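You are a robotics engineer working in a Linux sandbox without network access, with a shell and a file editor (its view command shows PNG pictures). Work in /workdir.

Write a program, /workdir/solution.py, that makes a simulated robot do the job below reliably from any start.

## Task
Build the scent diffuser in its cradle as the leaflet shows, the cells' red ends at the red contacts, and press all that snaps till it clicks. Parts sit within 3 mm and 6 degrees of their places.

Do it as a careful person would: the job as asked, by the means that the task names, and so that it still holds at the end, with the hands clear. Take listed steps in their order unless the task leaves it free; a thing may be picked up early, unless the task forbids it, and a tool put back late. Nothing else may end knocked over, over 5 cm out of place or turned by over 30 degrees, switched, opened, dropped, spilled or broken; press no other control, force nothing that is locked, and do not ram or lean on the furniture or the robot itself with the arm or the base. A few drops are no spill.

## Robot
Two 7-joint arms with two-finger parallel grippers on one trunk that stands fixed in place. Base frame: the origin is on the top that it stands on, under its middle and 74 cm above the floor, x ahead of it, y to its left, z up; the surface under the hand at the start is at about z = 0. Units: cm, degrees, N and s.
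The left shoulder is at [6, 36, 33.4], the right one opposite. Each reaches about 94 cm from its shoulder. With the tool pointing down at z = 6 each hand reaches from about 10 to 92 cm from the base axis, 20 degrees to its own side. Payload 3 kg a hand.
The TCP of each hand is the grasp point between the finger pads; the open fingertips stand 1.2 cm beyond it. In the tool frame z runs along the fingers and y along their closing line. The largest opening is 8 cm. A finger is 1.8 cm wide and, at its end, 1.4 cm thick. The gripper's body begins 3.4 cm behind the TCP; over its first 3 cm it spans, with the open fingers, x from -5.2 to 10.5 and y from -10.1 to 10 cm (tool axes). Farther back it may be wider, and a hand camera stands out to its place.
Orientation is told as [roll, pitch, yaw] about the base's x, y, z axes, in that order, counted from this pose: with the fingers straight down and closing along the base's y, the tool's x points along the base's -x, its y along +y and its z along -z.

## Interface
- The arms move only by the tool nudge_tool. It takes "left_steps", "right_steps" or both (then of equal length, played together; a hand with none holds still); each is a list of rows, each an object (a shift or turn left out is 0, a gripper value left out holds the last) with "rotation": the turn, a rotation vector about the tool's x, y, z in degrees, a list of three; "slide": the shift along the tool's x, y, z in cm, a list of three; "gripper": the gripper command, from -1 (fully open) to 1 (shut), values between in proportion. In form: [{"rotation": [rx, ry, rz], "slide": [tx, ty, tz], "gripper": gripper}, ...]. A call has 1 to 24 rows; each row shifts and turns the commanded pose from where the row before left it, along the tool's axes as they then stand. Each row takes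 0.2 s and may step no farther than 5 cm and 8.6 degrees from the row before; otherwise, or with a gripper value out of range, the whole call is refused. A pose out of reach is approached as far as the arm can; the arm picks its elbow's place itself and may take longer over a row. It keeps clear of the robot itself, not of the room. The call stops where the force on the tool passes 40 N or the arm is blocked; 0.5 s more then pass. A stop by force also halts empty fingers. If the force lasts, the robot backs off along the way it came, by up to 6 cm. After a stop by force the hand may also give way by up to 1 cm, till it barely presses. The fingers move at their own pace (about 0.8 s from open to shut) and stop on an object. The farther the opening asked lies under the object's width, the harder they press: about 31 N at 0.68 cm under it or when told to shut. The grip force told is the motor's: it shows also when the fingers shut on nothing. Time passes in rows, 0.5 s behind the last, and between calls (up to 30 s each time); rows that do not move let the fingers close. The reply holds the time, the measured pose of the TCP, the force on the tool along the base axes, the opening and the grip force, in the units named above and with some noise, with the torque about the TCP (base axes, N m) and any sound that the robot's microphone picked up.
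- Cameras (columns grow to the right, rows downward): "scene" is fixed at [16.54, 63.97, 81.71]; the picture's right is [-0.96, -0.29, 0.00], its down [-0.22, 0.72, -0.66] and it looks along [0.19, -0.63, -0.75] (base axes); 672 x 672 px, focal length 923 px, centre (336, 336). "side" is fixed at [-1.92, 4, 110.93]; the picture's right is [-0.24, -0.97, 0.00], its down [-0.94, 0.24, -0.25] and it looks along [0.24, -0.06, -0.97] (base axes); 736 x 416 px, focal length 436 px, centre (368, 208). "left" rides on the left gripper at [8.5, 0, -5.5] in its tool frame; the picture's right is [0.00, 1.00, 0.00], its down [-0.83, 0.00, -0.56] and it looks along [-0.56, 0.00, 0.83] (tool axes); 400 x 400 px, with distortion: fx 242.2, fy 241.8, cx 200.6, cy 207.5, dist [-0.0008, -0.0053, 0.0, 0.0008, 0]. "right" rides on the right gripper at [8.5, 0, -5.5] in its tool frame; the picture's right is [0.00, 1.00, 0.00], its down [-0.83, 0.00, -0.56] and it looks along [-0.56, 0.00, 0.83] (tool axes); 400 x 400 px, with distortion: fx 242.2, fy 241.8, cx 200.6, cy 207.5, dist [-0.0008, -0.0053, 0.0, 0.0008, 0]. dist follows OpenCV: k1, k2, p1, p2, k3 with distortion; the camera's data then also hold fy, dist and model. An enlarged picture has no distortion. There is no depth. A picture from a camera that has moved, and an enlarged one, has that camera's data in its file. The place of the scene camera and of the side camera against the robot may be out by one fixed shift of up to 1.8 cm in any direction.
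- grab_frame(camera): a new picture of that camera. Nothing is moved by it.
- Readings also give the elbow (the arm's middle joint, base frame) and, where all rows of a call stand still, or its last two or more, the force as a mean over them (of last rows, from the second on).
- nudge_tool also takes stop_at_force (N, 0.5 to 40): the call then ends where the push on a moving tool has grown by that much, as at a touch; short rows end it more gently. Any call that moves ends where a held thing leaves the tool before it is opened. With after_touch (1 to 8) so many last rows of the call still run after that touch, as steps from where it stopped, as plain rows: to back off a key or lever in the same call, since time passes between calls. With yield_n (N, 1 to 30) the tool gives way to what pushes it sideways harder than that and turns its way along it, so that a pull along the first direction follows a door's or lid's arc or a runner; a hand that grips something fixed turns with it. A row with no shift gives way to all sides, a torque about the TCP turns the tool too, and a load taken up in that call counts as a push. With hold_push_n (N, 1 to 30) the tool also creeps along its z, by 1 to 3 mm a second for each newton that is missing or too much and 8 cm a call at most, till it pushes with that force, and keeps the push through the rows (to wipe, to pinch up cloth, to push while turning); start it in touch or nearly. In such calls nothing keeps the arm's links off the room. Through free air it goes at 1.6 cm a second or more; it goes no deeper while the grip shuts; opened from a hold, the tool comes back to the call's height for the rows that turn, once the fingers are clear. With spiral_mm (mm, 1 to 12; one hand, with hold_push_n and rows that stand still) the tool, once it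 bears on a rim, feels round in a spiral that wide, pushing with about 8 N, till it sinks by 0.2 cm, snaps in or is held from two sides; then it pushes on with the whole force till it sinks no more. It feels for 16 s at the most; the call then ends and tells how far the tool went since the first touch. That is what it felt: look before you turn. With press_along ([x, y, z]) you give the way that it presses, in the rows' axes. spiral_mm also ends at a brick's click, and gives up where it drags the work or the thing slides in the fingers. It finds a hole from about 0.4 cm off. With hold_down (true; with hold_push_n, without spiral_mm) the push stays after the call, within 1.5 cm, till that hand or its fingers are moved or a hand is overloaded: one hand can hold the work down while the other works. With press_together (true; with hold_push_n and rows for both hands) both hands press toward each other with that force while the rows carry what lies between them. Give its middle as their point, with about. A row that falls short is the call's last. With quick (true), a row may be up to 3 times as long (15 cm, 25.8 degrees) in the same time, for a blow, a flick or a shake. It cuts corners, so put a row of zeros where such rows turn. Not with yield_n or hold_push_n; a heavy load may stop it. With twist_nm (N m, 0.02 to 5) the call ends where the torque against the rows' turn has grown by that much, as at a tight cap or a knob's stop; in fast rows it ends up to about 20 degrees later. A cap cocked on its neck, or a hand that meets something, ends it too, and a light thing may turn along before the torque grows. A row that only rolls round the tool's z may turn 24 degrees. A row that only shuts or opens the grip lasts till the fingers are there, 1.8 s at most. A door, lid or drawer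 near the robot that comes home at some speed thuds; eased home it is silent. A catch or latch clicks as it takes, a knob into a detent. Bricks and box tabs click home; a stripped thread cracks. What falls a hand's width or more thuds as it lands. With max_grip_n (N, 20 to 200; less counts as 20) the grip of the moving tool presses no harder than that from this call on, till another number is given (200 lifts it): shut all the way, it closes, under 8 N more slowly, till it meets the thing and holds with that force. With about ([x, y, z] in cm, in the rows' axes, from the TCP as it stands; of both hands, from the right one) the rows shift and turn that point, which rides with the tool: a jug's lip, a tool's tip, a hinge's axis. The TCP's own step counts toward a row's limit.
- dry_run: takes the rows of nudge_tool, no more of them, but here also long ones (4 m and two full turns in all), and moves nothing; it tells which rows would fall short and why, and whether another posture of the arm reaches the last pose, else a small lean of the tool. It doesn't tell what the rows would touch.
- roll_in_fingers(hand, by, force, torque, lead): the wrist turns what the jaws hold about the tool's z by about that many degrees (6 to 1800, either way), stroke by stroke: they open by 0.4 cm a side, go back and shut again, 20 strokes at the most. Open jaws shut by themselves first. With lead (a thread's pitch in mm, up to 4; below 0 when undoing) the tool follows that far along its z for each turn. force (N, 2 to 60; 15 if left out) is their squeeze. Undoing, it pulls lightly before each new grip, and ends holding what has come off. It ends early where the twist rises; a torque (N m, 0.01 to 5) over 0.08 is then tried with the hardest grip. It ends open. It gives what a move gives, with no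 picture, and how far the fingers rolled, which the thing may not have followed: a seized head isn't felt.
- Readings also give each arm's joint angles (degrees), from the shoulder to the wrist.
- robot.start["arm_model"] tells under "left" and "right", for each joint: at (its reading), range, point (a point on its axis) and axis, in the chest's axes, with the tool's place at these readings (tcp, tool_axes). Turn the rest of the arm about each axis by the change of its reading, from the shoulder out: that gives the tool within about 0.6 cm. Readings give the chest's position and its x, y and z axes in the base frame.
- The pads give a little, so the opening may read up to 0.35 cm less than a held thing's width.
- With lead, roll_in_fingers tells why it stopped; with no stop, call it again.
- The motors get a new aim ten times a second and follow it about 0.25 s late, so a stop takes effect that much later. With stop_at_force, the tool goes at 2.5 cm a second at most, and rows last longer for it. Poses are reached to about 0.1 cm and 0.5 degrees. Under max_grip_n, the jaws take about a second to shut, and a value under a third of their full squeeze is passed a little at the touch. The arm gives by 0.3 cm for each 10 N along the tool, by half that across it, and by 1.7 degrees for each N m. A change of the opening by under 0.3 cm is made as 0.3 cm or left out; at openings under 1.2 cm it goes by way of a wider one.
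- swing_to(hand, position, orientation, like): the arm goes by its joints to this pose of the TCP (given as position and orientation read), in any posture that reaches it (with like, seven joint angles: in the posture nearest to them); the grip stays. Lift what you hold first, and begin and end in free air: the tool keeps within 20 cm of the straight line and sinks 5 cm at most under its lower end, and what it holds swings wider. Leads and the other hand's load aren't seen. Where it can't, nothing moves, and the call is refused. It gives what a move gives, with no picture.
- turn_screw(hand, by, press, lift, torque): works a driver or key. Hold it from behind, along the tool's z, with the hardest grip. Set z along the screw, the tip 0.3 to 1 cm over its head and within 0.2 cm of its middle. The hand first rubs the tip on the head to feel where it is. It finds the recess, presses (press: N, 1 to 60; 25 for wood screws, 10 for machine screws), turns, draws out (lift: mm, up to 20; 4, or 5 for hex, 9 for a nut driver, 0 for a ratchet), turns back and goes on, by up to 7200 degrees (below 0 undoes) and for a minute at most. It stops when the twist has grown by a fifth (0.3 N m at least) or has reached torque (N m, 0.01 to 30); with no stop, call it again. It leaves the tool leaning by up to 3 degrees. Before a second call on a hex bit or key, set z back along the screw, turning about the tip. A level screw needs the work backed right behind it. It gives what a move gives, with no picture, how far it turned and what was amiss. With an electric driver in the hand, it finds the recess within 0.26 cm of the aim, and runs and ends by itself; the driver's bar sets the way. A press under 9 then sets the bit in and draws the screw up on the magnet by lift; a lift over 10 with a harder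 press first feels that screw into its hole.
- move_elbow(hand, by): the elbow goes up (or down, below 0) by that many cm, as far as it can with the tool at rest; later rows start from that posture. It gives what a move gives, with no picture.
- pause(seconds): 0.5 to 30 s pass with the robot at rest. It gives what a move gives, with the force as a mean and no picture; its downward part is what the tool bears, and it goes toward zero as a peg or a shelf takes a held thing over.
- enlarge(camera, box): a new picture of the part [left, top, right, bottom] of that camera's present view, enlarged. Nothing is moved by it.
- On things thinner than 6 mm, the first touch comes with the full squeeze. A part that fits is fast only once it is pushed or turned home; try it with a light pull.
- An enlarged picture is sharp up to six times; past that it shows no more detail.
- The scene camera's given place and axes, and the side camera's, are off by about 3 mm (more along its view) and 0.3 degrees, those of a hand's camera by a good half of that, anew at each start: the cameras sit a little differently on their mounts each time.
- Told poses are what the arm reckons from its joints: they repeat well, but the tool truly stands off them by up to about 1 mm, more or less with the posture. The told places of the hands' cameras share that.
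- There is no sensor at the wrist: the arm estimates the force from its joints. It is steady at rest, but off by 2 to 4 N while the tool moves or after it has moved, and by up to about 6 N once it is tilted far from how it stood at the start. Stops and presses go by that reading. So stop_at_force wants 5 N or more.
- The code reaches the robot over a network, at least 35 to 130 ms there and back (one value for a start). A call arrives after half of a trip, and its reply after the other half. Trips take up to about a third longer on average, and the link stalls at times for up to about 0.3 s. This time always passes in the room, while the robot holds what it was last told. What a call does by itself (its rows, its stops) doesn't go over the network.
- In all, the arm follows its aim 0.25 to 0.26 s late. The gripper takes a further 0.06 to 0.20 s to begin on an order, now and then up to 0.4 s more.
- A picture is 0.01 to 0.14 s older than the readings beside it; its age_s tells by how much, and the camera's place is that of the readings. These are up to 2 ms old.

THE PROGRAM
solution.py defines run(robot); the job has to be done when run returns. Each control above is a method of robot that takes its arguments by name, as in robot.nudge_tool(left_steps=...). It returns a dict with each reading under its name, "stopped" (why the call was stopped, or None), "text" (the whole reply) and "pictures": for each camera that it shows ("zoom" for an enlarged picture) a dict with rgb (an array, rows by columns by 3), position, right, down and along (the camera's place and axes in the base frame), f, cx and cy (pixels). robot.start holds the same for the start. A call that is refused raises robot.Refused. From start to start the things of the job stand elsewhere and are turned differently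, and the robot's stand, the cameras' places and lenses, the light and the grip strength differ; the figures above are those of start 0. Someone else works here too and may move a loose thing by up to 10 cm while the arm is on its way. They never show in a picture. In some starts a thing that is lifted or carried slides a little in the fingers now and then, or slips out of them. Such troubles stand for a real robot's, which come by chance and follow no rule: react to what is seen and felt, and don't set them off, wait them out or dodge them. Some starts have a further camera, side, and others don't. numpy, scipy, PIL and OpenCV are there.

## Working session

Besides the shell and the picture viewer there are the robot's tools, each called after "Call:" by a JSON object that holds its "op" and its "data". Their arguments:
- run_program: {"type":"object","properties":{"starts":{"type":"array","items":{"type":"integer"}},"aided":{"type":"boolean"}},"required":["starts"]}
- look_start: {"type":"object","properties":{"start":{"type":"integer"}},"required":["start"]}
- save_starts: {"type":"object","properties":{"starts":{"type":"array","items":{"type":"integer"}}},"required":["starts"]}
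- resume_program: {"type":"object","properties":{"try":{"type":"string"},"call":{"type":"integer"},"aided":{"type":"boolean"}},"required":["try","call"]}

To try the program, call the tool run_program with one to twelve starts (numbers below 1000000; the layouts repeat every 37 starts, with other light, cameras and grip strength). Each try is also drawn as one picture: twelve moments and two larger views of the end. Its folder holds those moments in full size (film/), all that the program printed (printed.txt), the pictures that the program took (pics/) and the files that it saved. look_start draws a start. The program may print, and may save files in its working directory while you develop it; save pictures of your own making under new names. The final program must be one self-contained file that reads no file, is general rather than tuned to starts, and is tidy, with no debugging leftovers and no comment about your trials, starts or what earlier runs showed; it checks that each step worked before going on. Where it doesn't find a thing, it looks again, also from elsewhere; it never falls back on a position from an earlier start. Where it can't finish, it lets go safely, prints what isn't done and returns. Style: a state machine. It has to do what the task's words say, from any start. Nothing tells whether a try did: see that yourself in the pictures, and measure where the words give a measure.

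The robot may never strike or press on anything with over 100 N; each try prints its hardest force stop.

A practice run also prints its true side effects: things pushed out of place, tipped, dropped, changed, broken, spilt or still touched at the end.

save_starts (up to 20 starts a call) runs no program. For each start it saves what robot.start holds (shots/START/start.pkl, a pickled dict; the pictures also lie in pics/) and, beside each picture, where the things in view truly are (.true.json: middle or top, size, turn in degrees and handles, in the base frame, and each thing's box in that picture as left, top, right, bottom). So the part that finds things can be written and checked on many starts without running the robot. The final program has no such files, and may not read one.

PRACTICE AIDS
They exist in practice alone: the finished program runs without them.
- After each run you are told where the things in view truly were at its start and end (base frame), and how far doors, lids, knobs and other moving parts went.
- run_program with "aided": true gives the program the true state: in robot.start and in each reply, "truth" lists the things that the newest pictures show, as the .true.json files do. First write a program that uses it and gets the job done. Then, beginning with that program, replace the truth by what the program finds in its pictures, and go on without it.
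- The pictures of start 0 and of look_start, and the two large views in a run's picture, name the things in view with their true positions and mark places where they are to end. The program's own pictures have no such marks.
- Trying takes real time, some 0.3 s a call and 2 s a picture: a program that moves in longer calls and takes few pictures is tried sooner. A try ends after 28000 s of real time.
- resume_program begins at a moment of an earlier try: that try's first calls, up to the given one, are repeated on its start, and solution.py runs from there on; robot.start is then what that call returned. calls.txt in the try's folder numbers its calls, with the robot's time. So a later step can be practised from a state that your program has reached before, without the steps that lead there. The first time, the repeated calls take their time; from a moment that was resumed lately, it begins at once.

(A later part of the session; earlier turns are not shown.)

```bash
cd /workdir && cat src/g_bench.py src/h_planning.py
```

```text
# ----------------------------------------------------------------------------
# Where everything is, and how much room the hand has
# ----------------------------------------------------------------------------

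LEAFLET_SLOPE = 2.14
LARGEST_PATCH = 100   # of the table that one part hides from all views
ROOM_DOUBT = 0.5   # the room is known less exactly than the things, so it counts as this much nearer
TRUNK = Group((Shape().post(5.2, (0, 7)).box((-8, 7), both(2.8), (7, 10.7)), np.eye(4)),
              (Shape().lathe([(2, 0), (5, 36)]), frame((0, 0, 10), turn((0, -12, 0))))).skin[::2]
PEDESTAL = Shape().lathe([(8.3, 0), (8.3, 13), (6.6, 17), (6.6, 30)]).skin[::4]   # the room round an arm's foot


def run_sums(values, inside):
    """Along each row, the sum of the values since the row last was not inside."""
    total = np.cumsum(values, axis=1)
    return total - np.maximum.accumulate(np.where(inside, 0, total), axis=1)


class Room:
    """The table, and as points whatever stands on or behind it besides the known things."""

    def __init__(self, finder, things, hands):
        self.finder = finder
        self.masks = [self.open_table(picture, bits, things) for picture, bits in zip(finder.pictures, finder.bits)]
        self.grid = self.table_grid()
        self.bare = self.seen_through(self.grid, 0)
        patches = ndimage.label(~np.pad(self.bare, 1))[0][1:-1, 1:-1]
        self.open = self.bare | (np.bincount(patches.ravel())[patches] * self.grid.cell ** 2 < LARGEST_PATCH)
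        cells = self.grid.all_places()
        under_robot = np.any([np.linalg.norm(cells[..., :2] - hand.shoulder[:2], axis=2) < 24
                              for hand in hands], axis=0)
        under_robot |= np.linalg.norm(cells[..., :2], axis=2) < 15
        heights = self.heights(ndimage.binary_opening(~self.bare & ~under_robot, np.ones((2, 2))))
        heights[:, -1] = 60
        lowest = ndimage.minimum_filter(heights, 3)
        layers = [cells[::2][((heights >= z) & (lowest <= z))[::2]] + z * UP for z in range(1, 61)]
        self.points = np.vstack([TRUNK, *(PEDESTAL + hand.shoulder * (1, 1, 0) for hand in hands), *layers])
        del self.finder, self.masks

    @staticmethod
    def open_table(picture, bits, things):
        mask = ((bits & BITS["table"]) > 0).astype(np.uint8)
        for thing in things:
            pixels, depth = picture.project(thing.points())
            if depth.min() > 5:
                cv2.fillConvexPoly(mask, outline(pixels), 1, shift=4)
                cv2.polylines(mask, [outline(pixels)], True, 1, int(1.4 * picture.f / depth.mean()) + 1, shift=4)
        return mask

    def seen_through(self, grid, z):
        return np.any([grid.lay(mask, picture, z) for picture, mask in zip(self.finder.pictures, self.masks)], axis=0)

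    def table_grid(self):
        """A grid over the table top whose rows run away from the robot."""
        wide = Grid(flat(-60, -160), (200, 320), 0.5)
        labels, _ = ndimage.label(ndimage.binary_opening(self.seen_through(wide, 0), iterations=3))
        table = wide.places(*np.nonzero(labels == np.bincount(labels[labels > 0]).argmax()))
        middle, size, angle = cv2.minAreaRect(table[:, :2].astype(np.float32))
        size = np.array(size[::-1] if round(angle / 90) % 2 else size) - 3
        return Grid(flat(*middle, 0, wrapped(angle, 90)) @ flat(*(-size / 2)), size, 0.5)

    def heights(self, solid):
        """A leaflet leans back from its foot, a carton rises straight; neither is where the table shows through."""
        behind = run_sums(solid, solid) * self.grid.cell
        brown = np.sum([self.grid.lay(bits & BITS["orange"], picture, 0) > 0
                        for picture, bits in zip(self.finder.pictures, self.finder.bits)], axis=0) > 0
        brown |= ndimage.maximum_filter(ndimage.binary_opening(brown & solid, np.ones((6, 4))), (9, 17))
        carton = run_sums(brown & (behind < 2), solid) > 1
        limit = ndimage.maximum_filter(np.where(carton, np.inf, LEAFLET_SLOPE * behind), (3, 1))
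        heights = np.zeros(solid.shape)
        for z in range(29):
            solid = solid & (limit > z) & ~self.seen_through(self.grid, z)
            heights += solid
        return heights


def gap_between(boxes, pose, points):
    """The least distance, up to 3 cm, of the points from the boxes that ride with the pose; below 0 inside one."""
    local = carry(inverse(pose), points)
    local = local[((local > boxes[:, 0].min(0) - 3) & (local < boxes[:, 1].max(0) + 3)).all(1)]
    outside = np.maximum(boxes[:, 0] - local[:, None], local[:, None] - boxes[:, 1])
    distance = np.linalg.norm(np.maximum(outside, 0), axis=2) + np.minimum(outside.max(2), 0)
    return float(distance.min(initial=3.0))


def lowest_corners(boxes, pose):
    return pose[2, 3] + (boxes * pose[2, :3]).min(1).sum(1)


class Bench:
    """The loose parts, the fixtures, and the work with what is built so far."""

    def __init__(self):
        self.room, self.work, self.loose, self.fixtures = None, None, [], []
        self.built = [Thing(CRADLE, flat(z=-CRADLE_FLOOR))]
        self.first_room = None
        self.missed = []          # things that a close look did not find at their places
        self.sleeve_trials = []   # for each end of the sleeve that was tried, how high the cap rested on it

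    def note(self, found, room):
        """Takes in what a survey has found."""
        self.first_room, self.room, self.sleeve_trials = self.first_room or room, room, []
        self.loose = [thing for thing in found if thing.kind not in (CRADLE, RACK)]
        self.fixtures = [thing for thing in found if thing.kind is RACK] or self.fixtures
        for thing in found:
            if thing.kind is CRADLE:
                self.work = flat(*thing.pose[:2, 3], CRADLE_FLOOR, wrapped(heading(thing.pose[:3, 0]) + 90, 180) - 90)

    def sleeve_needs_trial(self):
        trials = self.sleeve_trials
        settled = len(trials) > 1 or any(height > CATCH_HEIGHT / 2 for height in trials)
        return not settled and any(thing.upright() for thing in self.all_of(SLEEVE))

    def note_trial(self, height):
        """The sleeve stands on its head if the cap sank past the catch's place, or deeper than at the other end."""
        if height < (self.sleeve_trials or [CATCH_HEIGHT / 2])[0]:
            sleeve = self.all_of(SLEEVE)[0]
            sleeve.pose = sleeve.pose @ END_OVER_END
        self.sleeve_trials.append(height)

    def all_of(self, kind):
        return [thing for thing in self.loose if thing.kind is kind]

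    def seat(self, step):
        return (self.all_of(SLEEVE)[0].pose if step is TRIAL else self.work) @ flat(*step.seat)

    def after(self, steps):
        """The bench as it will be when these steps are done."""
        later = copy(self)
        later.built = self.built + [Thing(step.kind, flat(*step.seat)) for step in steps]
        later.loose = [thing for thing in self.loose if all(thing.kind is not step.kind for step in steps)]
        return later

    def without(self, thing):
        bench = copy(self)
        bench.loose = [other for other in self.loose if other is not thing]
        return bench

    def assembly(self):
        return Group(*(thing.body() for thing in self.built))

    def placed(self):
        return [Thing(thing.kind, self.work @ thing.pose) for thing in self.built]

    def surroundings(self, places, but=None, doubt=ROOM_DOUBT):
        """What is near these places, for telling gaps: the room's points and those of the things."""
        things = [thing.points() for thing in self.placed() + self.fixtures + self.loose if thing is not but]
        low, high = np.min(places, axis=0)[:2] - 28, np.max(places, axis=0)[:2] + 28
        return Surroundings(*(points[((points[:, :2] > low) & (points[:, :2] < high)).all(1)]
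                              for points in (self.room.points, np.vstack(things))), doubt, places[0])


@dataclass
class Surroundings:
    room: np.ndarray
    things: np.ndarray
    doubt: float
    place: np.ndarray

    @cached_property
    def nearest(self):
        """A few points for a quick first test."""
        points = self.things[np.linalg.norm(self.things - self.place, axis=1) < 6]
        return points[::len(points) // 300 + 1]

    @cached_property
    def tall(self):
        return self.things[self.things[:, 2] > 4.5][::3]

    def hide(self, place, eye):
        """Whether one of the things stands in the line of sight."""
        away, ray = self.things - place, unit(eye - place)
        return bool((np.linalg.norm(np.cross(away, ray), axis=1)[away @ ray > 0.5] < 0.5).any())

    def gap(self, boxes, pose):
        low = lowest_corners(boxes, pose).min() - 3
        room, things = (points[points[:, 2] > low] for points in (self.room, self.things))
        return min(gap_between(boxes, pose, room) - self.doubt, gap_between(boxes, pose, things),
                   gap_between(WRIST_SWEEP, pose, self.tall) - self.doubt)

# ----------------------------------------------------------------------------
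# Choosing grips, places and ways
# ----------------------------------------------------------------------------

FINGER_PLAY = 0.7       # how much wider than a part the fingers open round it
STAGING_COST = 5.0      # of putting a part down on the way and taking it anew
LEANING_COST = 1.5      # of seating a part with the tool not upright
BLIND_COST = 2.5        # of a pickup from whose approach another thing hides the part
FAIR_COST = 12.0        # of a pickup that can be counted on
CARRYING_HEIGHT = 4.2   # of whatever is lowest on the hand
WAISTS = [(0, 99), (38, 99), (38, 62), (38, 54), (38, 46), (36, 38)]   # distances from the shoulder on a way
FRONTS = (-99, 26, 34)                                                 # and how far ahead of the trunk it keeps


@dataclass
class Nudge:
    """How far the tool may stand off a grip, since the closing fingers draw the part into it."""
    aside: float = 0
    skew: float = 0
    play: float = FINGER_PLAY
    lift: float = 0

    def cost(self):
        return abs(self.aside) / 2 + abs(self.skew) / 15 + 3 * (FINGER_PLAY - self.play) + 10 * self.lift

    def opening(self, width):
        cosine, sine = polar(1.0, abs(self.skew))
        return (width + 1.5 * FINGER_WIDTH * sine) / cosine + 2 * abs(self.aside) + self.play

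    def applied(self, tools):
        turned = flat(yaw=self.skew) @ tools
        turned[..., 3] = tools[..., 3]
        return raised(turned @ flat(y=self.aside), self.lift)


PLAIN = [Nudge()]
NARROW = PLAIN + [Nudge(play=0.4)]
NUDGES = NARROW + [Nudge(aside, skew) for aside in range(-3, 4) for skew in range(-24, 25, 8) if aside or skew]
SHALLOW = [Nudge(nudge.aside, nudge.skew, nudge.play, 0.3) for nudge in NUDGES]


@dataclass
class Pickup:
    cost: float
    hand: Hand
    thing: Thing
    twin: np.ndarray
    grip: Grip
    nudge: Nudge

    def origin(self):
        return self.thing.pose @ self.twin

    def tool(self):
        return self.nudge.applied(self.origin() @ self.grip.pose)

    def opening(self):
        return self.nudge.opening(self.grip.width)


@dataclass
class Destination:
    cost: float = np.inf
    pose: np.ndarray = None   # on the table, or for a seat the twin of it
    seat: bool = False


def effort(hand, tools, lift=5.0):
    """The cost of working at these tool poses and above them."""
    strain = np.maximum(hand.strain(tools), hand.strain(raised(tools, lift)))
    level, down = np.abs(tools[..., 2, 1]) < 0.45, -tools[..., 2, 2]
    cost = strain ** 2 / 2 + 4 * strain ** 16 + 4 * (1 - down) + hand.reluctance(tools)
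    return np.where((strain < 1) & level & (down > 0.55), cost, np.inf)


def clears_table(boxes, tool):
    corners = lowest_corners(boxes, tool)
    return corners[FINGERS].min() > -0.05 and corners[PALM].min() > 0.7


@cache
def landing(kind, grip, on_side):
    """The pose in which a part held so is let go to stand or lie; tilted, if a small part can't be got there else."""
    boxes, steepest = hand_boxes(grip.width), kind.tumbles * (20 if on_side else 30)
    for tilt in sorted(range(-steepest, steepest + 1, 5), key=abs):
        pose = frame(axes=turn((0, tilt, 0))) @ kind.rests[on_side]
        pose = raised(pose, -carry(pose, kind.shape.skin)[:, 2].min()) if tilt else pose
        fall = max(0, 0.1 - lowest_corners(boxes, pose @ grip.pose)[FINGERS].min())
        tool = raised(pose, fall) @ grip.pose
        if fall < 0.45 and tool[2, 2] < -0.55 and clears_table(boxes, tool):
            return raised(pose, fall)
    return None


def tightness(near, tool, opening, least=0.1):
    """The cost of having little room at this tool pose."""
    boxes = hand_boxes(min(opening, WIDE_OPEN))
    if not clears_table(boxes, tool) or gap_between(boxes[FINGERS], tool, near.nearest) < least:
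        return np.inf
    gap = near.gap(boxes, tool) - least
    return np.inf if gap < 0 else 0.1 * max(0, 2 - gap) ** 2 + 5 * max(0, 1 - gap / 0.4) ** 2


def cheapest(options, default=None):
    possible = (option for option in options if option and np.isfinite(option.cost))
    return min(possible, key=lambda option: option.cost, default=default)


class Planner:
    """Plans one step of the leaflet for the bench; for a thing that is taken early, only its move to a free place."""

    def __init__(self, bench, hands, step, early=None):
        self.bench, self.step, self.kind, self.early = bench, step, step.kind, early
        self.all_holds = list(itertools.product(hands, self.kind.grips))
        self.twins = self.kind.twins
        if self.kind is SLEEVE and not bench.sleeve_trials:
            self.twins = np.vstack([self.twins, END_OVER_END @ self.twins])
        self.seatings = {}
        self.perched = next((thing for thing in bench.all_of(self.kind) if thing.perched), None)

    def pickups(self, thing, usable, nudges=PLAIN, doubt=ROOM_DOUBT):
        """For each of the usable hands and grips the best way to take the thing."""
        near, own = self.bench.surroundings([thing.pose[:3, 3]], thing, doubt), thing.points()
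        nudges = nudges[:len(NARROW)] if thing.perched or props_under(thing, self.bench.fixtures) else nudges
        top, least_room = np.r_[thing.pose[:2, 3], own[:, 2].max()], -0.25 if thing.perched else 0.1
        if thing.upright() and not thing.kind.period:
            nudges = [nudge for nudge in nudges if not nudge.skew]
        for hand, grip in usable:
            fitting = [nudge for nudge in nudges if nudge.opening(grip.width) < WIDE_OPEN]
            tools = np.array([nudge.applied(thing.pose @ self.twins @ grip.pose) for nudge in fitting])
            costs, best = effort(hand, tools) + [[nudge.cost()] for nudge in fitting], None
            for n, k in zip(*np.unravel_index(np.argsort(costs, axis=None), costs.shape)):
                if costs[n, k] >= (best.cost if best else np.inf):
                    break
                cost = costs[n, k] + tightness(near, tools[n, k], fitting[n].opening(grip.width), least_room)
                if np.isfinite(cost) and fitting[n].aside:
                    cost += tightness(near, tools[n, k], grip.width) / 2
                if np.isfinite(cost) and gap_between(hand_boxes(grip.width)[PALM], tools[n, k], own) > 0.3:
                    cost += BLIND_COST * near.hide(top, (raised(tools[n, k], 3) @ CAMERA_MOUNT)[:3, 3])
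                    best = cheapest([best, Pickup(cost, hand, thing, self.twins[k], grip, fitting[n])])
            if best:
                yield best

    def can_take(self, thing):
        return any(pickup.cost < FAIR_COST for nudges in (PLAIN, NUDGES, SHALLOW)
                   for pickup in self.pickups(thing, self.all_holds, nudges))

    def seating(self, hand, grip):
        """The best twin of the seat for a part that is held so."""
        if (hand, grip) not in self.seatings:
            seat = raised(self.bench.seat(self.step), self.step.let_go)
            tools, near = seat @ self.kind.twins @ grip.pose, self.bench.surroundings([seat[:3, 3]], self.perched)
            costs, best = effort(hand, tools, self.step.depth + 4) + (0 if grip.final else np.inf), np.inf
            costs += (angle_between(grip.pose[:3, 2], -UP) > 1) * LEANING_COST
            opening = grip.width + FINGER_PLAY
            for k in np.argsort(costs):
                costs[k] += tightness(near, tools[k], opening, -0.25) / 2 if costs[k] < best else np.inf
                best = min(best, costs[k])
            self.seatings[hand, grip] = Destination(best, self.kind.twins[costs.argmin()], True)
        return self.seatings[hand, grip]

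    def onward(self, pose):
        """The hands and grips that get a part on from lying like this, each with what it costs after the pickup."""
        if pose[2, 2] > 0.9:
            costs = {(hand, grip): self.seating(hand, grip).cost for hand, grip in self.all_holds}
            return {way: cost for way, cost in costs.items() if cost < min(costs.values()) + 3}
        return {(hand, grip): STAGING_COST + 2 for hand, grip in self.all_holds
                if all(landing(self.kind, grip, on_side) is not None for on_side in (False, True))}

    def free_poses(self, rest):
        """Poses on the table with room round the part, and that room."""
        room = self.bench.room
        free = np.pad(room.bare[1:-1, 1:-1], 1)
        for thing in self.bench.placed() + self.bench.fixtures + self.bench.loose:
            free[room.grid.cells_under(thing.points())] = False
        space = ndimage.distance_transform_edt(free) * room.grid.cell
        rows, columns = np.nonzero(space[::7, ::7] > 3)
        places = np.array([flat(*place) for place in room.grid.places(7 * rows, 7 * columns)])
        poses = (places[:, None] @ np.array([flat(yaw=yaw) @ rest for yaw in range(0, 360, 20)])).reshape(-1, 4, 4)
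        foot = self.kind.shape.skin[::len(self.kind.shape.skin) // 40 + 1]
        margin = room.grid.values_at(space, foot @ poses[:, :3, :3].transpose(0, 2, 1) + poses[:, None, :3, 3]).min(1)
        return poses[margin > 2], margin[margin > 2]

    @cached_property
    def spots(self):
        """For standing and for lying: free poses on the table, with a first guess of the cost of going on from each."""
        found = []
        for rest in self.kind.rests[:2]:
            poses, margin = self.free_poses(rest)
            guess = np.full(len(poses), np.inf)
            twins = self.kind.twins[::1 if self.kind.period else 3] if rest[2, 2] > 0.9 else [np.eye(4)]
            for ((hand, grip), cost), twin in itertools.product(self.onward(rest).items(), twins):
                guess = np.minimum(guess, effort(hand, poses @ (twin @ grip.pose)) + cost)
            found.append((poses, guess + 3 / margin))
        return found

    def staging(self, hand, grip, origin):
        """The best place to put the part down so that it can be taken anew."""
        ways_down = [(poses, guess, poses @ inverse(rest) @ landing(self.kind, grip, lies(rest)))
                     for rest, (poses, guess) in zip(self.kind.rests, self.spots)
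                     if landing(self.kind, grip, lies(rest)) is not None]
        best = Destination()
        if not ways_down:
            return best
        resting, guess, poses = (np.concatenate(column) for column in zip(*ways_down))
        costs = guess + effort(hand, poses @ grip.pose) + 0.015 * np.linalg.norm(poses[:, :3, 3] - origin, axis=1)
        for _ in range(200):
            k = costs.argmin()
            if STAGING_COST + costs[k] >= best.cost:
                break
            near = self.bench.surroundings([poses[k, :3, 3]])
            cost = STAGING_COST + costs[k] + tightness(near, poses[k] @ grip.pose, grip.width + 2, least=0.4)
            if cost < best.cost:
                onward = self.onward(resting[k])
                again = [pickup.cost + onward[pickup.hand, pickup.grip]
                         for pickup in self.pickups(Thing(self.kind, resting[k]), onward)]
                cost += max(0, min(again, default=np.inf) - guess[k])
                best = cheapest([best, Destination(cost, poses[k])], best)
            unlike = np.abs(poses - poses[k]).max((1, 2))
            costs += np.where(unlike < 0.7, np.inf, 0.1 * np.isinf(cost) * (unlike < 6))
        return best

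    def destination(self, hand, grip, origin, ceiling=np.inf):
        seating = Destination() if self.early else self.seating(hand, grip)
        if min(seating.cost, ceiling) < STAGING_COST + 1:
            return seating
        return cheapest([seating, self.staging(hand, grip, origin)], seating)

    def best_of(self, options, at_work):
        """The pickup that costs least with all that has to follow it."""
        best, least = None, np.inf
        for pickup in sorted(options, key=lambda way: way.cost + min(self.seating(way.hand, way.grip).cost, 6)):
            cost = pickup.cost + 0.3 * (pickup.hand is not at_work)
            if cost < least:
                cost += self.destination(pickup.hand, pickup.grip, pickup.thing.pose[:3, 3], least - cost).cost
            if cost < least:
                best, least = pickup, cost
        return best

    def best_pickup(self, at_work):
        """Bolder nudges are tried as long as no pickup is good enough; the last resort may brush the room."""
        first, options = self.early or self.perched, []
        things = [first] if first else self.bench.all_of(self.kind)
        for nudges, doubt, good_enough in [(PLAIN, ROOM_DOUBT, 4), (NUDGES, ROOM_DOUBT, 12),
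                                           (SHALLOW, ROOM_DOUBT, 20), (NUDGES, -0.9, 0)]:
            options += [pickup for thing in things for pickup in self.pickups(thing, self.all_holds, nudges, doubt)]
            best = self.best_of(options, at_work)
            if best and best.cost < good_enough:
                break
        return best


def ways(bench, hand, goal, boxes, floor):
    """Clear ways to the goal, the lowest first. Each is a list of legs: up, in, round the shoulder, out and down."""
    a, b = hand.round_shoulder(hand.pose), hand.round_shoulder(goal)
    near = bench.surroundings([(max(FRONTS), goal[1, 3], 0)] + [pose[:3, 3] for pose in [hand.pose, *hand.arc(a, b)]])
    short = apart(hand.pose, goal)[0] < 3
    hanging = max(pose[2, 3] - lowest_corners(boxes, pose).min() for pose in (hand.pose, goal))
    floor = min(a[2], b[2]) if short else floor + hanging
    options = {}
    for front, waist in itertools.product(FRONTS, WAISTS):
        hubs = [hand.round_shoulder(flat(x=max(0, front - pose[0, 3])) @ pose) for pose in (hand.pose, goal)]
        detour = 0
        for hub, pose in zip(hubs, (hand.pose, goal)):
            hub[0] = np.clip(hub[0], *waist)
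            detour += apart(hand.pose_at(*hub), pose)[0]
        for height in max(floor, min(a[2], b[2])) + np.arange(0, 40, 2.5):
            tops = np.array([a, *hubs, b])
            tops[:, 2] = np.maximum(tops[:, 2], height)
            options[round(height + 0.15 * detour, 3)] = [a, *tops, b]
    margin = min(1.5, near.gap(boxes, hand.pose), max(near.gap(boxes, goal), -1.4)) - 0.1

    def clear(pose):
        over_an_end = min(np.linalg.norm((pose - end)[:2, 3]) for end in (hand.pose, goal)) < 3
        return near.gap(boxes, pose) > (margin if over_an_end else max(margin, 0))

    for cost in sorted(options):
        legs = [hand.arc(start, end) for start, end in itertools.pairwise(options[cost])
                if np.abs(end - start).max() > 0.01]
        poses = [hand.pose] + sum(legs, [])
        if hand.strain(np.array(poses[1:] or poses)).max() > max(1.02, hand.strain(hand.pose)):
            continue
        if all(map(clear, poses_between(poses))):
            yield legs


def poses_between(corners):
    for start, end in itertools.pairwise(corners):
        count = int(np.ceil((apart(start, end) / (2.0, 10.0)).max()))
        yield from (shifted(start, step_between(start, end) * (k + 1) / count) for k in range(count))
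```

```bash
cd /workdir && for s in 6039 6054; do echo == $s; ls runs/078_start$s | head -20; cut -c1-200 runs/078_start$s/printed.txt | head -40; wc -l runs/078_start$s/calls.txt; ls runs/078_start$s/pics | wc -l; done
```

```text
== 6039
calls.txt
film
film.png
pics
printed.txt
solution.py
chassis, carry: the part is gone from the fingers
chassis, plan: the chassis doesn't show
chassis, plan: the chassis doesn't show
chassis, plan: the chassis doesn't show
chassis, plan: the chassis doesn't show
chassis, plan: the chassis doesn't show
chassis, plan: the chassis doesn't show
chassis, plan: the chassis doesn't show
chassis, plan: the chassis doesn't show
chassis, plan: the chassis doesn't show
chassis, plan: the chassis doesn't show
chassis, plan: the chassis doesn't show
Not done: chassis, fan, fan retainer, fan retainer, circuit board, cell, cell, cover, battery hatch, red key cap, green key cap, speed knob, filter pad, turret cup, tube bundle, clear sleeve, vent cap
1217 runs/078_start6039/calls.txt
1728
== 6054
calls.txt
film
film.png
pics
printed.txt
solution.py
chassis, carry: the part is gone from the fingers
cell, plan: no way to take the part
cell, plan: no way to take the part
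cell, plan: no way to take the part
cell, plan: no way to take the part
cell, plan: no way to take the part
cell, plan: no way to take the part
cell, plan: no way to take the part
cell, plan: no way to take the part
cell, plan: no way to take the part
cell, plan: no way to take the part
cell, plan: no way to take the part
cell, plan: no way to take the part
cell, plan: this step has taken too many tries
Not done: cell, cover, battery hatch, red key cap, green key cap, speed knob, filter pad, turret cup, tube bundle, clear sleeve, vent cap
997 runs/078_start6054/calls.txt
1186
```

View /workdir/runs/078_start6039/film.png

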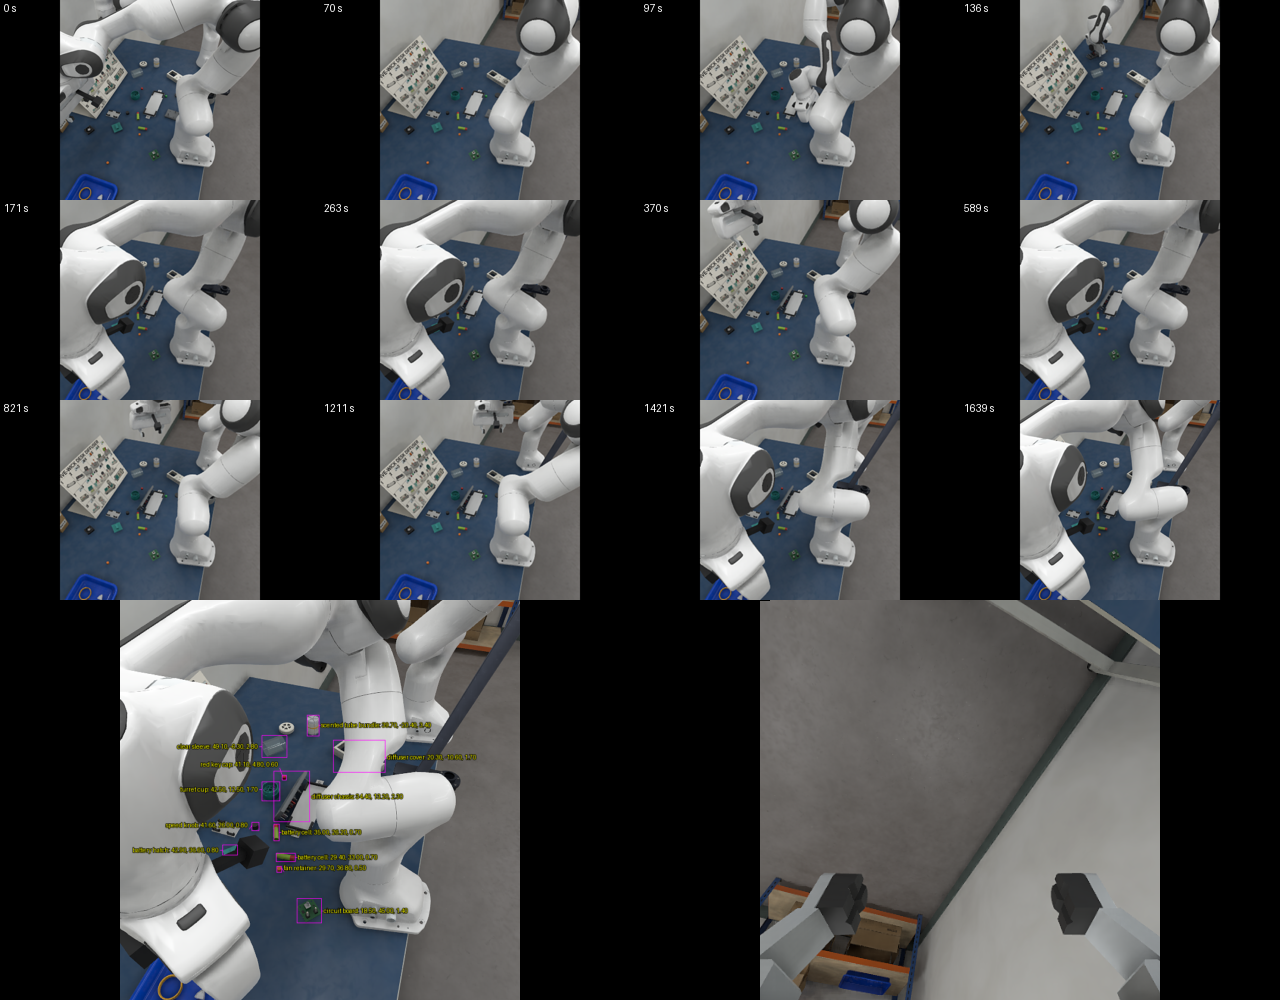

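View /workdir/runs/078_start6054/film.png

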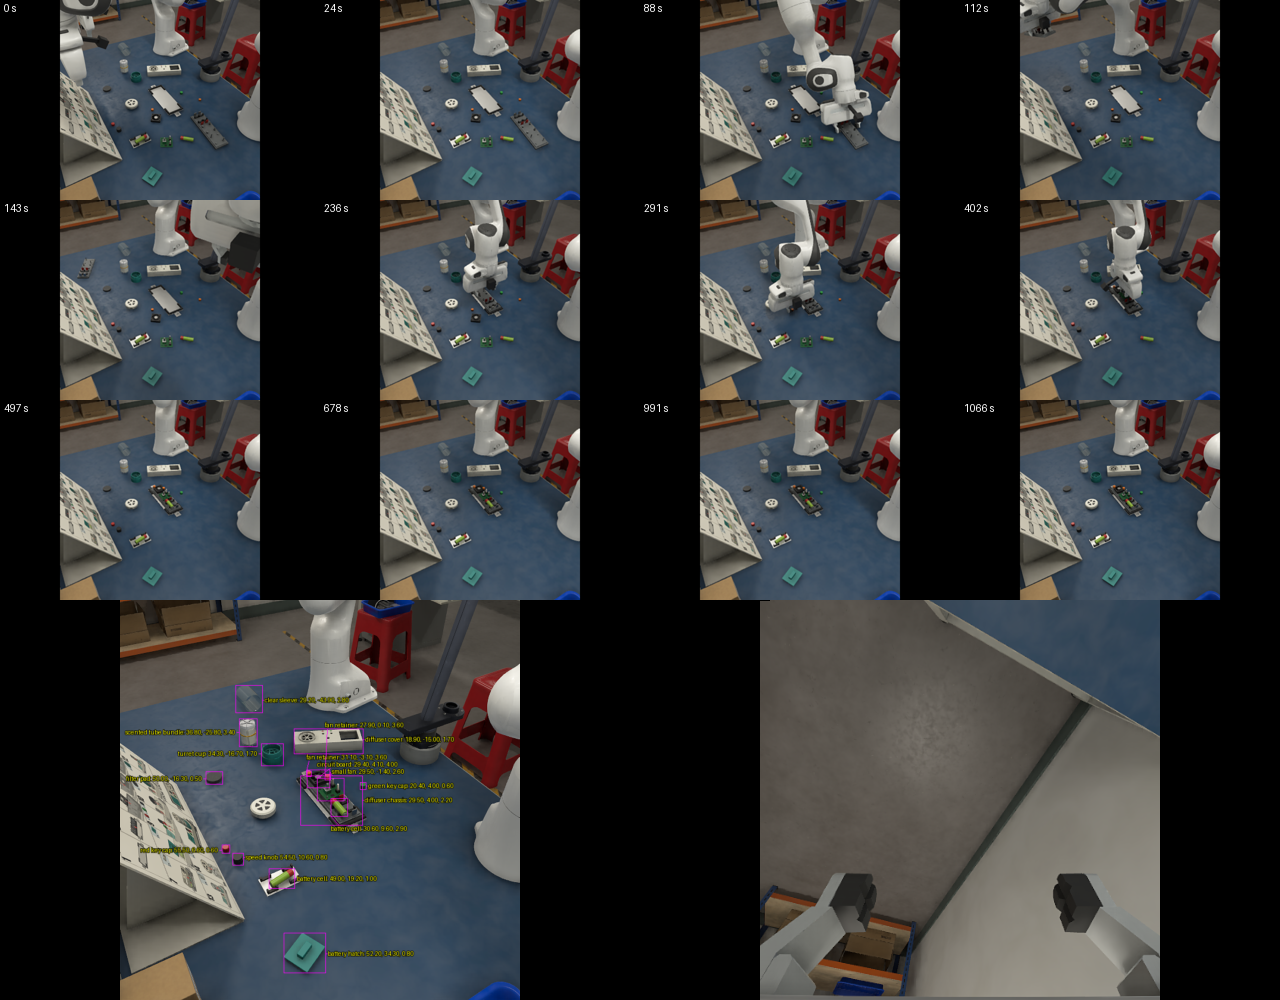

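```bash
cd /workdir && cat dev/t_5034.py; cat build.sh; cat dev/hooks.py; cat dev/t_near.py; sed -n 1,5p runs/078_start6039/calls.txt | cut -c1-200
```

```text
import sys,json,pickle,glob
exec(''.join(open(f).read() for f in sorted(glob.glob('/workdir/src/*.py'))))
np.set_printoptions(precision=2,suppress=True,linewidth=200)
S=pickle.load(open('/workdir/shots/5034/start.pkl','rb'))
class R: start=S
H=Hand(R,'right')
def data(n):
    d=json.load(open(f'/workdir/runs/076_start5034/pics/{n:03d}_zoom.json')); d={k:np.array(v) if isinstance(v,list) else v for k,v in d.items()}
    d['rgb']=cv2.imread(f'/workdir/runs/076_start5034/pics/{n:03d}_zoom.png')[:,:,::-1].copy(); return d
def pic(n,mount,opening=8):
    d=data(n); axes=Rotation.from_matrix(np.c_[d["right"],d["down"],d["along"]]).as_matrix()
    tool=frame(d["position"]-H.camera_shift,axes)@inverse(CAMERA_MOUNT)
    return Picture(d,tool@mount,(hand_shape(opening),tool))
P=[pic(n,CAMERA_MOUNT) for n in(5,6)]; tool=P[0].hand[1]; along=tool[:3,:3]@CAMERA_MOUNT[:3,2]
cov=spread([.1]*3,[.12]*3); cov[:3,:3]+=np.outer(along,along)*.04
F=fit_shape(finger_edges(8),tool,cov,P); M=inverse(F.pose)@tool@CAMERA_MOUNT; print(F.support)
def draw(P,pose):
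    row=[]
    for p in P:
        im=p.rgb[:,:,::-1].copy(); u=p.project(visible_edges(VENT_CAP.shape,pose,p.eye,[p.hand])[0])[0]
        for q in u[p.shows(u)]: cv2.circle(im,(int(q[0]),int(q[1])),2,(0,0,255),-1)
        row.append(cv2.resize(im,(250,250)))
    return np.hstack([np.vstack(row[:2]),np.vstack(row[2:])])
P=[pic(n,M) for n in range(1894,1898)]; tool=P[0].hand[1]; print(tool[:3,3],tool_yaw(tool),angle_between(tool[:3,2],-UP))
F=best_fit(fit_resting(VENT_CAP,flat(*(tool[:2,3]+d),0,0),.7,P,[P[0].hand]) for d in[(0,0),(1,0),(-1,0),(0,1),(0,-1)]); print(F.support,F.pose[:3,3],heading(F.pose[:3,0]))
for y in range(0,72,6):
    G=fit_resting(VENT_CAP,F.pose@flat(yaw=y),.25,P,[P[0].hand]); print(y,round(G.support,2),round(wrapped(heading(G.pose[:3,0]),72),1),end=' | ')
ims=[draw(P,F.pose)]
for n in(1911,1932):
    P=[pic(k,M,5.4) for k in range(n,n+4)]; tool=P[0].hand[1]; print('\n',tool[:3,3],tool_yaw(tool),wrapped(tool_yaw(tool),18),angle_between(tool[:3,2],-UP))
    fits=[]
    for y in range(0,72,4):
        G=fit_shape(VENT_CAP.shape,flat(*(tool[:3,3]-2.05*UP),y),spread((.15,.1,.1),(.5,.7,1.5),tool[:3,:3]),P,[P[0].hand]); fits.append(G); print(y,round(G.support,2),round(heading(G.pose[:3,0]),1),end=' | ')
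    ims.append(draw(P,best_fit(fits).pose))
cv2.imwrite('/workdir/tmp/v.png',np.hstack(ims))
#!/bin/bash
# build.sh final | build.sh [state.pkl [patch.py]]
cd /workdir
if [ "$1" = final ]; then cat src/*.py > solution.py; else
(cat src/*.py; echo "RESUME='${1:+/workdir/$1}'"; cat dev/hooks.py $2) > solution.py; fi
python -m py_compile solution.py && wc -l solution.py
# development instrumentation, appended to the sources
import time,pickle,sys,os
np.set_printoptions(precision=2,suppress=True,linewidth=220)
LOG=open('log.txt','w',buffering=1); G={'n':0,'shot':0,'t':0,'quiet':0}
def log(*a): print(*a,file=LOG)
def draw(pic,bodies,blockers):
    im=np.clip(pic.rgb[:,:,::-1]*1.3,0,255).astype(np.uint8).copy()
    for sh,po in bodies:
        u=pic.project(visible_edges(sh,po,pic.eye,blockers)[0])[0]
        for q in u[pic.shows(u)]: cv2.circle(im,(int(q[0]*16),int(q[1]*16)),12,(0,255,255),-1,cv2.LINE_AA,4)
    return im
def pack(p): return dict(rgb=cv2.imencode('.png',p.rgb)[1],f=p.f,cx=p.centre[0]+.5,cy=p.centre[1]+.5,pose=p.pose,tool=p.hand[1],side='',opening=2*abs(p.hand[0].boxes[0][:,1]).min())
TN={'diffuser chassis':'chassis','small fan':'fan','battery cell':'cell','diffuser cover':'cover','scented tube bundle':'tube bundle'}
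SEEN={}
def tr(t): return f"{np.array(t['centre'])} y{t.get('yaw')} t{t.get('tilt')}"
def watch(r,call):
    b=G.get('b'); T=r.get('truth')
    if not T or not b: return
    h=b.hand; names={}
    for t in T: names.setdefault(TN.get(t['name'],t['name']),[]).append(t)
    G['truth']=names; mine=None
    if h and h.side+'_position' in r: h.read(r)
    if h and b.todo and b.held is not None and b.step.kind.name in names:
        mine=min(names[b.step.kind.name],key=lambda t:np.linalg.norm(t['centre']-h.pose[:3,3]))
        loc=carry(inverse(h.pose),mine['centre'])
        if call=='nudge_tool':
            if G.get('loc') is not None and np.linalg.norm(loc-G['loc'])>.24: log(f"     ~ slid #{G['n']} t{G['t']:.1f} (held {G['t']-G['t0']:.1f}s) {G['state']} {G['loc']} -> {loc} {tr(mine)} w{h.opening} tcp{h.pose[:3,3]}"); G['loc']=loc
            if G.get('loc') is None: G['loc']=loc; G['t0']=G['t']
    elif b.held is None: G['loc']=None
    for n,ts in names.items():
        if n in('stock box','wedge cap','parts tray') or n not in [s.kind.name for s in LEAFLET]+['diffuser cradle','cradle','cell rack','leaflet']: continue
        old=SEEN.setdefault(n,[])
        for t in ts:
            if 'centre' not in t: continue
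            c=np.array(t['centre']); full=len(old)>=(2 if n in('cell','fan retainer') else 1)
            d=[np.linalg.norm(c-o['centre']) for o in old]
            if not full and min(d,default=9)>1: old.append(t); continue
            k=int(np.argmin(d))
            if t is mine: k=int(np.argmin([np.linalg.norm(h.pose[:3,3]-o['centre'])-99*o.get('mine',0) for o in old])); old[k]=dict(t,mine=1)
            elif old[k].get('mine'): old[k]=t
            elif d[k]>.45: log(f"     ~ moved #{G['n']} {G['state']} {n} {tr(old[k])} -> {tr(t)}"); old[k]=t
def told(b,name,at):
    ts=G.get('truth',{}).get(name)
    if not ts: return ''
    t=min(ts,key=lambda t:np.linalg.norm(t['centre']-at))
    return f"{carry(inverse(b.bench.work),t['centre'])} y{wrapped(t['yaw']-heading(b.bench.work[:3,0])):.0f} t{t['tilt']}"
def dump(b):
    B=b.bench; L=lambda ts:[(t.kind.name,t.pose) for t in ts]; R=B.room
    pickle.dump(dict(todo=len(b.todo),trials=B.sleeve_trials,work=B.work,loose=L(B.loose),fixtures=L(B.fixtures),built=L(B.built),room=(R.grid.pose,R.grid.cell,R.grid.size,R.bare,R.points.astype(np.float32)),hand=b.hand and b.hand.side,
        hands=[{k:v for k,v in vars(h).items() if k not in('robot','reply')} for h in b.hands],start={k:START[k] for k in('chest position','arm_model')}),open(f"state_{G['n']}.pkl",'wb'))
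def restore(robot,path):
    D=min((pickle.load(open('/workdir/'+p.replace('/workdir/',''),'rb')) for p in path.split(',')),key=lambda D:sum(np.linalg.norm(h['pose'][:3,3]-robot.start[h['side']+'_position']) for h in D['hands'])); K={k.name:k for k in globals().values() if isinstance(k,Kind)}; L=lambda ts:[Thing(K[n],p) for n,p in ts]
    r=Rec(robot); r.start=dict(robot.pause(seconds=.5),**D['start'],pictures={h['side']:h['lens'] for h in D['hands']}); START.update(D['start']); b=Builder(r); B=b.bench
    for h,d in zip(b.hands,D['hands']): vars(h).update(d); h.read(r.start); b.hand=h if h.side==D['hand'] else b.hand
    b.todo=b.todo[17-D['todo']:]; B.work,B.loose,B.fixtures,B.built=D['work'],L(D['loose']),L(D['fixtures']),L(D['built'])
    B.sleeve_trials=D.get('trials',[]); R=B.room=Room.__new__(Room); R.grid=Grid.__new__(Grid); R.grid.pose,R.grid.cell,R.grid.size,R.bare,R.points=D['room']; R.open=R.bare; B.first_room=R
    return b
START={}
_read=Hand.read
def read(self,reply): self.reply=reply; return _read(self,reply)
Hand.read=read
class Rec:
    def __init__(s,robot): s._r=robot; s.start=robot.start; s.Refused=robot.Refused
    def __getattr__(s,k):
        f=getattr(s._r,k)
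        def g(**a):
            G['n']+=1; r=f(**a); G['t']=r.get('time_s',G['t'])
            extra={k:v for k,v in r.items() if not(k.startswith(('left_','right_','chest','left ','right ')) or k in('text','pictures','truth','time_s','stopped','stops so far','hardest press of base, trunk or arm so far','taken','elbow','head pan, tilt') or 'times; it has' in k or k.startswith('stopped in'))}
            if k=='dry_run':
                if 'fall short' in r['text']: log('     dry',len(list(a.values())[0]),r['text'].split('short: ')[1].split('; no clear')[0][:120])
            elif r['stopped'] or extra or 'hold_push_n' in a:
                b=G.get('b'); h=b and b.hand; ex=''
                if h and k=='nudge_tool':
                    h.read(r); ex=f"F{np.array(r[h.side+'_wrist_force'])} w{h.opening}"
                    if b.seat is not None and b.held is not None and G['state']=='insert': ex+=f" off{(h.pose@b.held)[:3,3]-b.seat[:3,3]}"
                    elif G['state']=='press': ex+=f" z{h.pose[2,3]-b.seat[2,3]:.2f}"
                st=(r['stopped'] or '').split(';')[0].replace('the force on the tool changed by as much as was asked','touch').replace('stopped in ','')
                log('     #',G['n'],'push %g'%a['hold_push_n'] if 'hold_push_n' in a else '',st[:120],str(extra)[:200] if extra else '',ex)
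            if G.get('trace') and G['b'].hand and k in('nudge_tool','move_elbow','swing_to'): s_=G['b'].hand.side; log('       >',G['n'],k[:5],sys._getframe(3).f_code.co_name,np.array(r[s_+'_position']),np.array(r[s_+'_orientation']).round().astype(int),np.array(r[s_+'_joint angles']).round().astype(int))
            watch(r,k)
            return r
        return g
_fit=fit_shape
def fit_shape(shape,pose,cov,pictures,blockers=()):
    F=_fit(shape,pose,cov,pictures,blockers)
    F.args=(shape,pose,cov,pictures,blockers)
    fr=sys._getframe(1)
    if fr.f_code.co_name!='<genexpr>' and fr.f_code.co_name not in('fit_propped','fit_perched'): report(F,fr.f_code.co_name)
    return F
_best=best_fit
def best_fit(fits,lead=0.0):
    fits=list(fits); F=_best(fits,lead); who=sys._getframe(1).f_code.co_name
    if who not in('fit_resting','<genexpr>'): report(F,who,f" #{[f is F for f in fits].index(True)} of {np.array([f.support for f in fits])}" if F is not fits[0] or F.support<.45 else '')
    return F
def report(F,who,more=''):
    shape,pose,cov,pictures,blockers=F.args
    if G['state'] not in('survey','search'):
        G['shot']+=1; b=G['b']; tag=f"{G['shot']:03d}_{b.step.kind.name.split()[-1] if b.todo else 'end'}_{G['state']}_{who.split('_')[-1].strip('<>')}"
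        d=step_between(pose,F.pose)
        if 'held' in who: d=(d.reshape(2,3)@b.hand.pose[:3,:3]).ravel()
        log(f"    {tag} s{F.support:.2f} n{F.count} p{len(pictures)} d{d}{more}")
        if pictures:
            ims=[draw(p,[(shape,F.pose)],blockers) for p in pictures]; c=min(3,len(ims)); ims+=[0*ims[0]]*(-len(ims)%c)
            cv2.imwrite(f'f{tag}.jpg',np.vstack([np.hstack(ims[i:i+c]) for i in range(0,len(ims),c)]))
            pickle.dump((pose,cov,F.pose,F.support,[pack(p) for p in pictures],[(getattr(sh,'name',None),po) for sh,po in blockers],[(t.kind.name,t.pose) for t in b.bench.built]),open(f'f{tag}.pkl','wb'))
_which=whichever_way_up
def whichever_way_up(kind,fit,*a):
    F=_which(kind,fit,*a); ts=G.get('truth',{}).get(kind.name,[]); t=ts and min(ts,key=lambda x:np.linalg.norm(x['centre']-F.pose[:3,3]))
    if F is not fit or F.pose[2,2]<.9 or (t and t['tilt']>20): log(f"    WAY {kind.name.split()[-1]} was {fit.evidence():.0f} t{angle_between(fit.pose[:3,2],UP):.0f} now {F.evidence():.0f} t{angle_between(F.pose[:3,2],UP):.0f} y{wrapped(heading(F.pose[:3,2])+90):.0f} at {carry(F.pose,kind.height/2*UP)}",t and tr(t))
    if F is not fit: report(F,'way')
    return F
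_perched=fit_perched
def fit_perched(kind,poses,pictures,blockers):
    t0=time.process_time(); F=_perched(kind,poses,pictures,blockers); b=G['b']; report(F,'perched',f' of {len(poses)} in {time.process_time()-t0:.0f}s')
    mid=carry(F.pose,(0,0,kind.height/2)); ts=SEEN.get(kind.name,[]); now=G.get('truth',{}).get(kind.name)
    log(f"  PERCH {kind.name.split()[-1]} s{F.support:.2f} at {mid} y{heading(F.pose[:3,0]):.0f} t{angle_between(F.pose[:3,2],UP):.0f} true",[tr(t) for t in now or ts],'' if now else 'unseen')
    pickle.dump(dict(kind=kind.name,poses=poses,pics=[pack(p) for p in pictures],others=[(t.kind.name,t.pose) for t in b.bench.placed()+b.bench.fixtures+b.bench.loose if t.kind is not kind or t not in b.bench.loose],truth=now or ts,seat=b.seat,lost=G.get('lost')),open(f"perch_{G['n']}.pkl",'wb'))
    return F
_perches=perches
def perches(lost,things): G['lost']=lost.pose; return _perches(lost,things)
_find=Finder.find
def find(self,kinds,*more):
    t0=time.process_time(); found=_find(self,kinds,*more); k=len([f for f in os.listdir('.') if f.startswith('survey')])
    if k<12: pickle.dump([[pack(p) for p in self.pictures[i:i+4]] for i in range(0,len(self.pictures),4)],open('survey.pkl' if not k else f'survey{k}.pkl','wb'))
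    pickle.dump([(t.kind.name,t.pose) for t in found],open(f'found{k}.pkl','wb'))
    log(f'  found {len(found)}/{len(kinds)} in {time.process_time()-t0:.0f}s',' '.join(f"{t.kind.name.split()[-1]}({t.pose[0,3]:.0f},{t.pose[1,3]:.0f}){t.rating:.2f}" for t in found))
    return found
Finder.find=find
def run(robot):
    START.update(robot.start); b=G['b']=restore(robot,RESUME) if RESUME else Builder(Rec(robot)); state=b.plan if RESUME else b.prepare; t0=time.time(); last=None
    if 'patch' in globals(): state=patch(b) or state
    while state:
        G['state']=state.__name__
        if b.todo and b.todo[0] is not last: last=b.todo[0]; log(f'== step {17-len(b.todo)} {last.kind.name} call {G["n"]} t {G["t"]:.0f} real {time.time()-t0:.0f}')
        try:
            name=state.__name__; kn=b.step.kind.name
            if name=='plan': dump(b)
            state=state()
            if name in('check','set_down'): log('    TRUE',kn,told(b,kn,b.hand.pose[:3,3]),'clicked' if b.hand.clicked else '')
            if name=='plan' and state==b.approach: p=b.pickup; T=p.tool(); log(f'  plan {b.step.kind.name.split()[-1]} {p.hand.side} cost {p.cost:.1f} at {T[:3,3]} yaw {tool_yaw(T):.0f} lean {angle_between(T[:3,2],-UP):.0f} final {p.grip.final}{" EARLY"*bool(b.early)} call {G["n"]}')
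            if name=='try_on': log('    TRIAL',np.round(b.bench.sleeve_trials,3).tolist(),told(b,'clear sleeve',b.hand.pose[:3,3]))
            if name=='carry': d=b.destination; log(f'  carry cost {d.cost:.1f}','seat' if d.seat else f'stage {d.pose[:3,3]}',b.hand.reply[b.hand.side+'_joint angles'])
        except Exception as m:
            if not isinstance(m,(Mishap,robot.Refused)): import traceback; log('  !! CRASH',traceback.format_exc())
            log(f'  !! {G["state"]}: {m} call {G["n"]} t {G["t"]:.0f}',b.hand and (b.hand.pose[:3,3],b.hand.opening,b.hand.reply[b.hand.side+'_joint angles'])); 
            state=b.after(m)
    log(f'END todo {len(b.todo)} call {G["n"]} t {G["t"]:.0f} real {time.time()-t0:.0f}')
    import resource; log('cpu',time.process_time(),'MB',resource.getrusage(0).ru_maxrss//1024)
from t_room import *
import pickle
def unpack(d): return Picture(dict(d,rgb=cv2.imdecode(d["rgb"],1)),d["pose"],(hand_shape(d["opening"]),d["tool"]))
def state(path):
    D=pickle.load(open('/workdir/runs/'+path,'rb')); L=lambda ts:[Thing(KINDS[n],p) for n,p in ts]; B=Bench()
    B.work,B.loose,B.fixtures,B.built=D['work'],L(D['loose']),L(D['fixtures']),L(D['built'])
    R=B.room=Room.__new__(Room); R.grid=Grid.__new__(Grid); R.grid.pose,R.grid.cell,R.grid.size,R.bare,R.points=D['room']; R.open=R.bare; B.first_room=R
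    return B,LEAFLET[17-D['todo']:]
def pics(path): return [unpack(p) for v in pickle.load(open('/workdir/runs/'+path,'rb')) for p in v]
if __name__=='__main__':
    B,todo=state('060_start3022/state_451.pkl'); sl=B.all_of(SLEEVE)[0]; print(carry(sl.pose,(0,0,3.4)))
    for k in (1,2):
        P=pics(f'060_start3022/survey{k}.pkl'); F=Finder(P,Grid(flat(-10,-105),(95,195),.25),B.first_room)
        print([(round(s,2),p[:2,3]) for s,p in F.guesses(RETAINER,6)])
        t=F.examine(RETAINER,1,flat(42.3,-8.9)); print(t.rating,t.pose[:3,3],overlap(t,sl))
    D=pickle.load(open('/workdir/runs/060_start3022/perch_451.pkl','rb')); Q=[unpack(p) for p in D['pics']]
    F=Finder(Q,Grid(flat(29,-25),(30,30),.25)); print([(round(s,2),p[:2,3]) for s,p in F.guesses(RETAINER,4)])
    t=F.examine(RETAINER,1,flat(42.3,-8.9)); print(t.rating,t.pose[:3,3],overlap(t,sl))
    ims=[]
    for p in P+Q:
        u=p.project(np.array([[42.3,-8.9,.6]]))[0][0]
        if p.shows(u[None],20)[0]:
            r=int(3*p.f/np.linalg.norm(p.eye-(42.3,-8.9,0))); ims.append(cv2.resize(cv2.getRectSubPix(np.clip(p.rgb[:,:,::-1]*1.3,0,255).astype(np.uint8),(2*r,2*r),tuple(map(float,u))),(160,160)))
    cv2.imwrite('/workdir/tmp/v.png',np.hstack(ims))
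1 0.1 s enlarge
2 0.2 s enlarge
3 1.1 s nudge_tool
4 2.1 s nudge_tool
5 2.3 s enlarge
```

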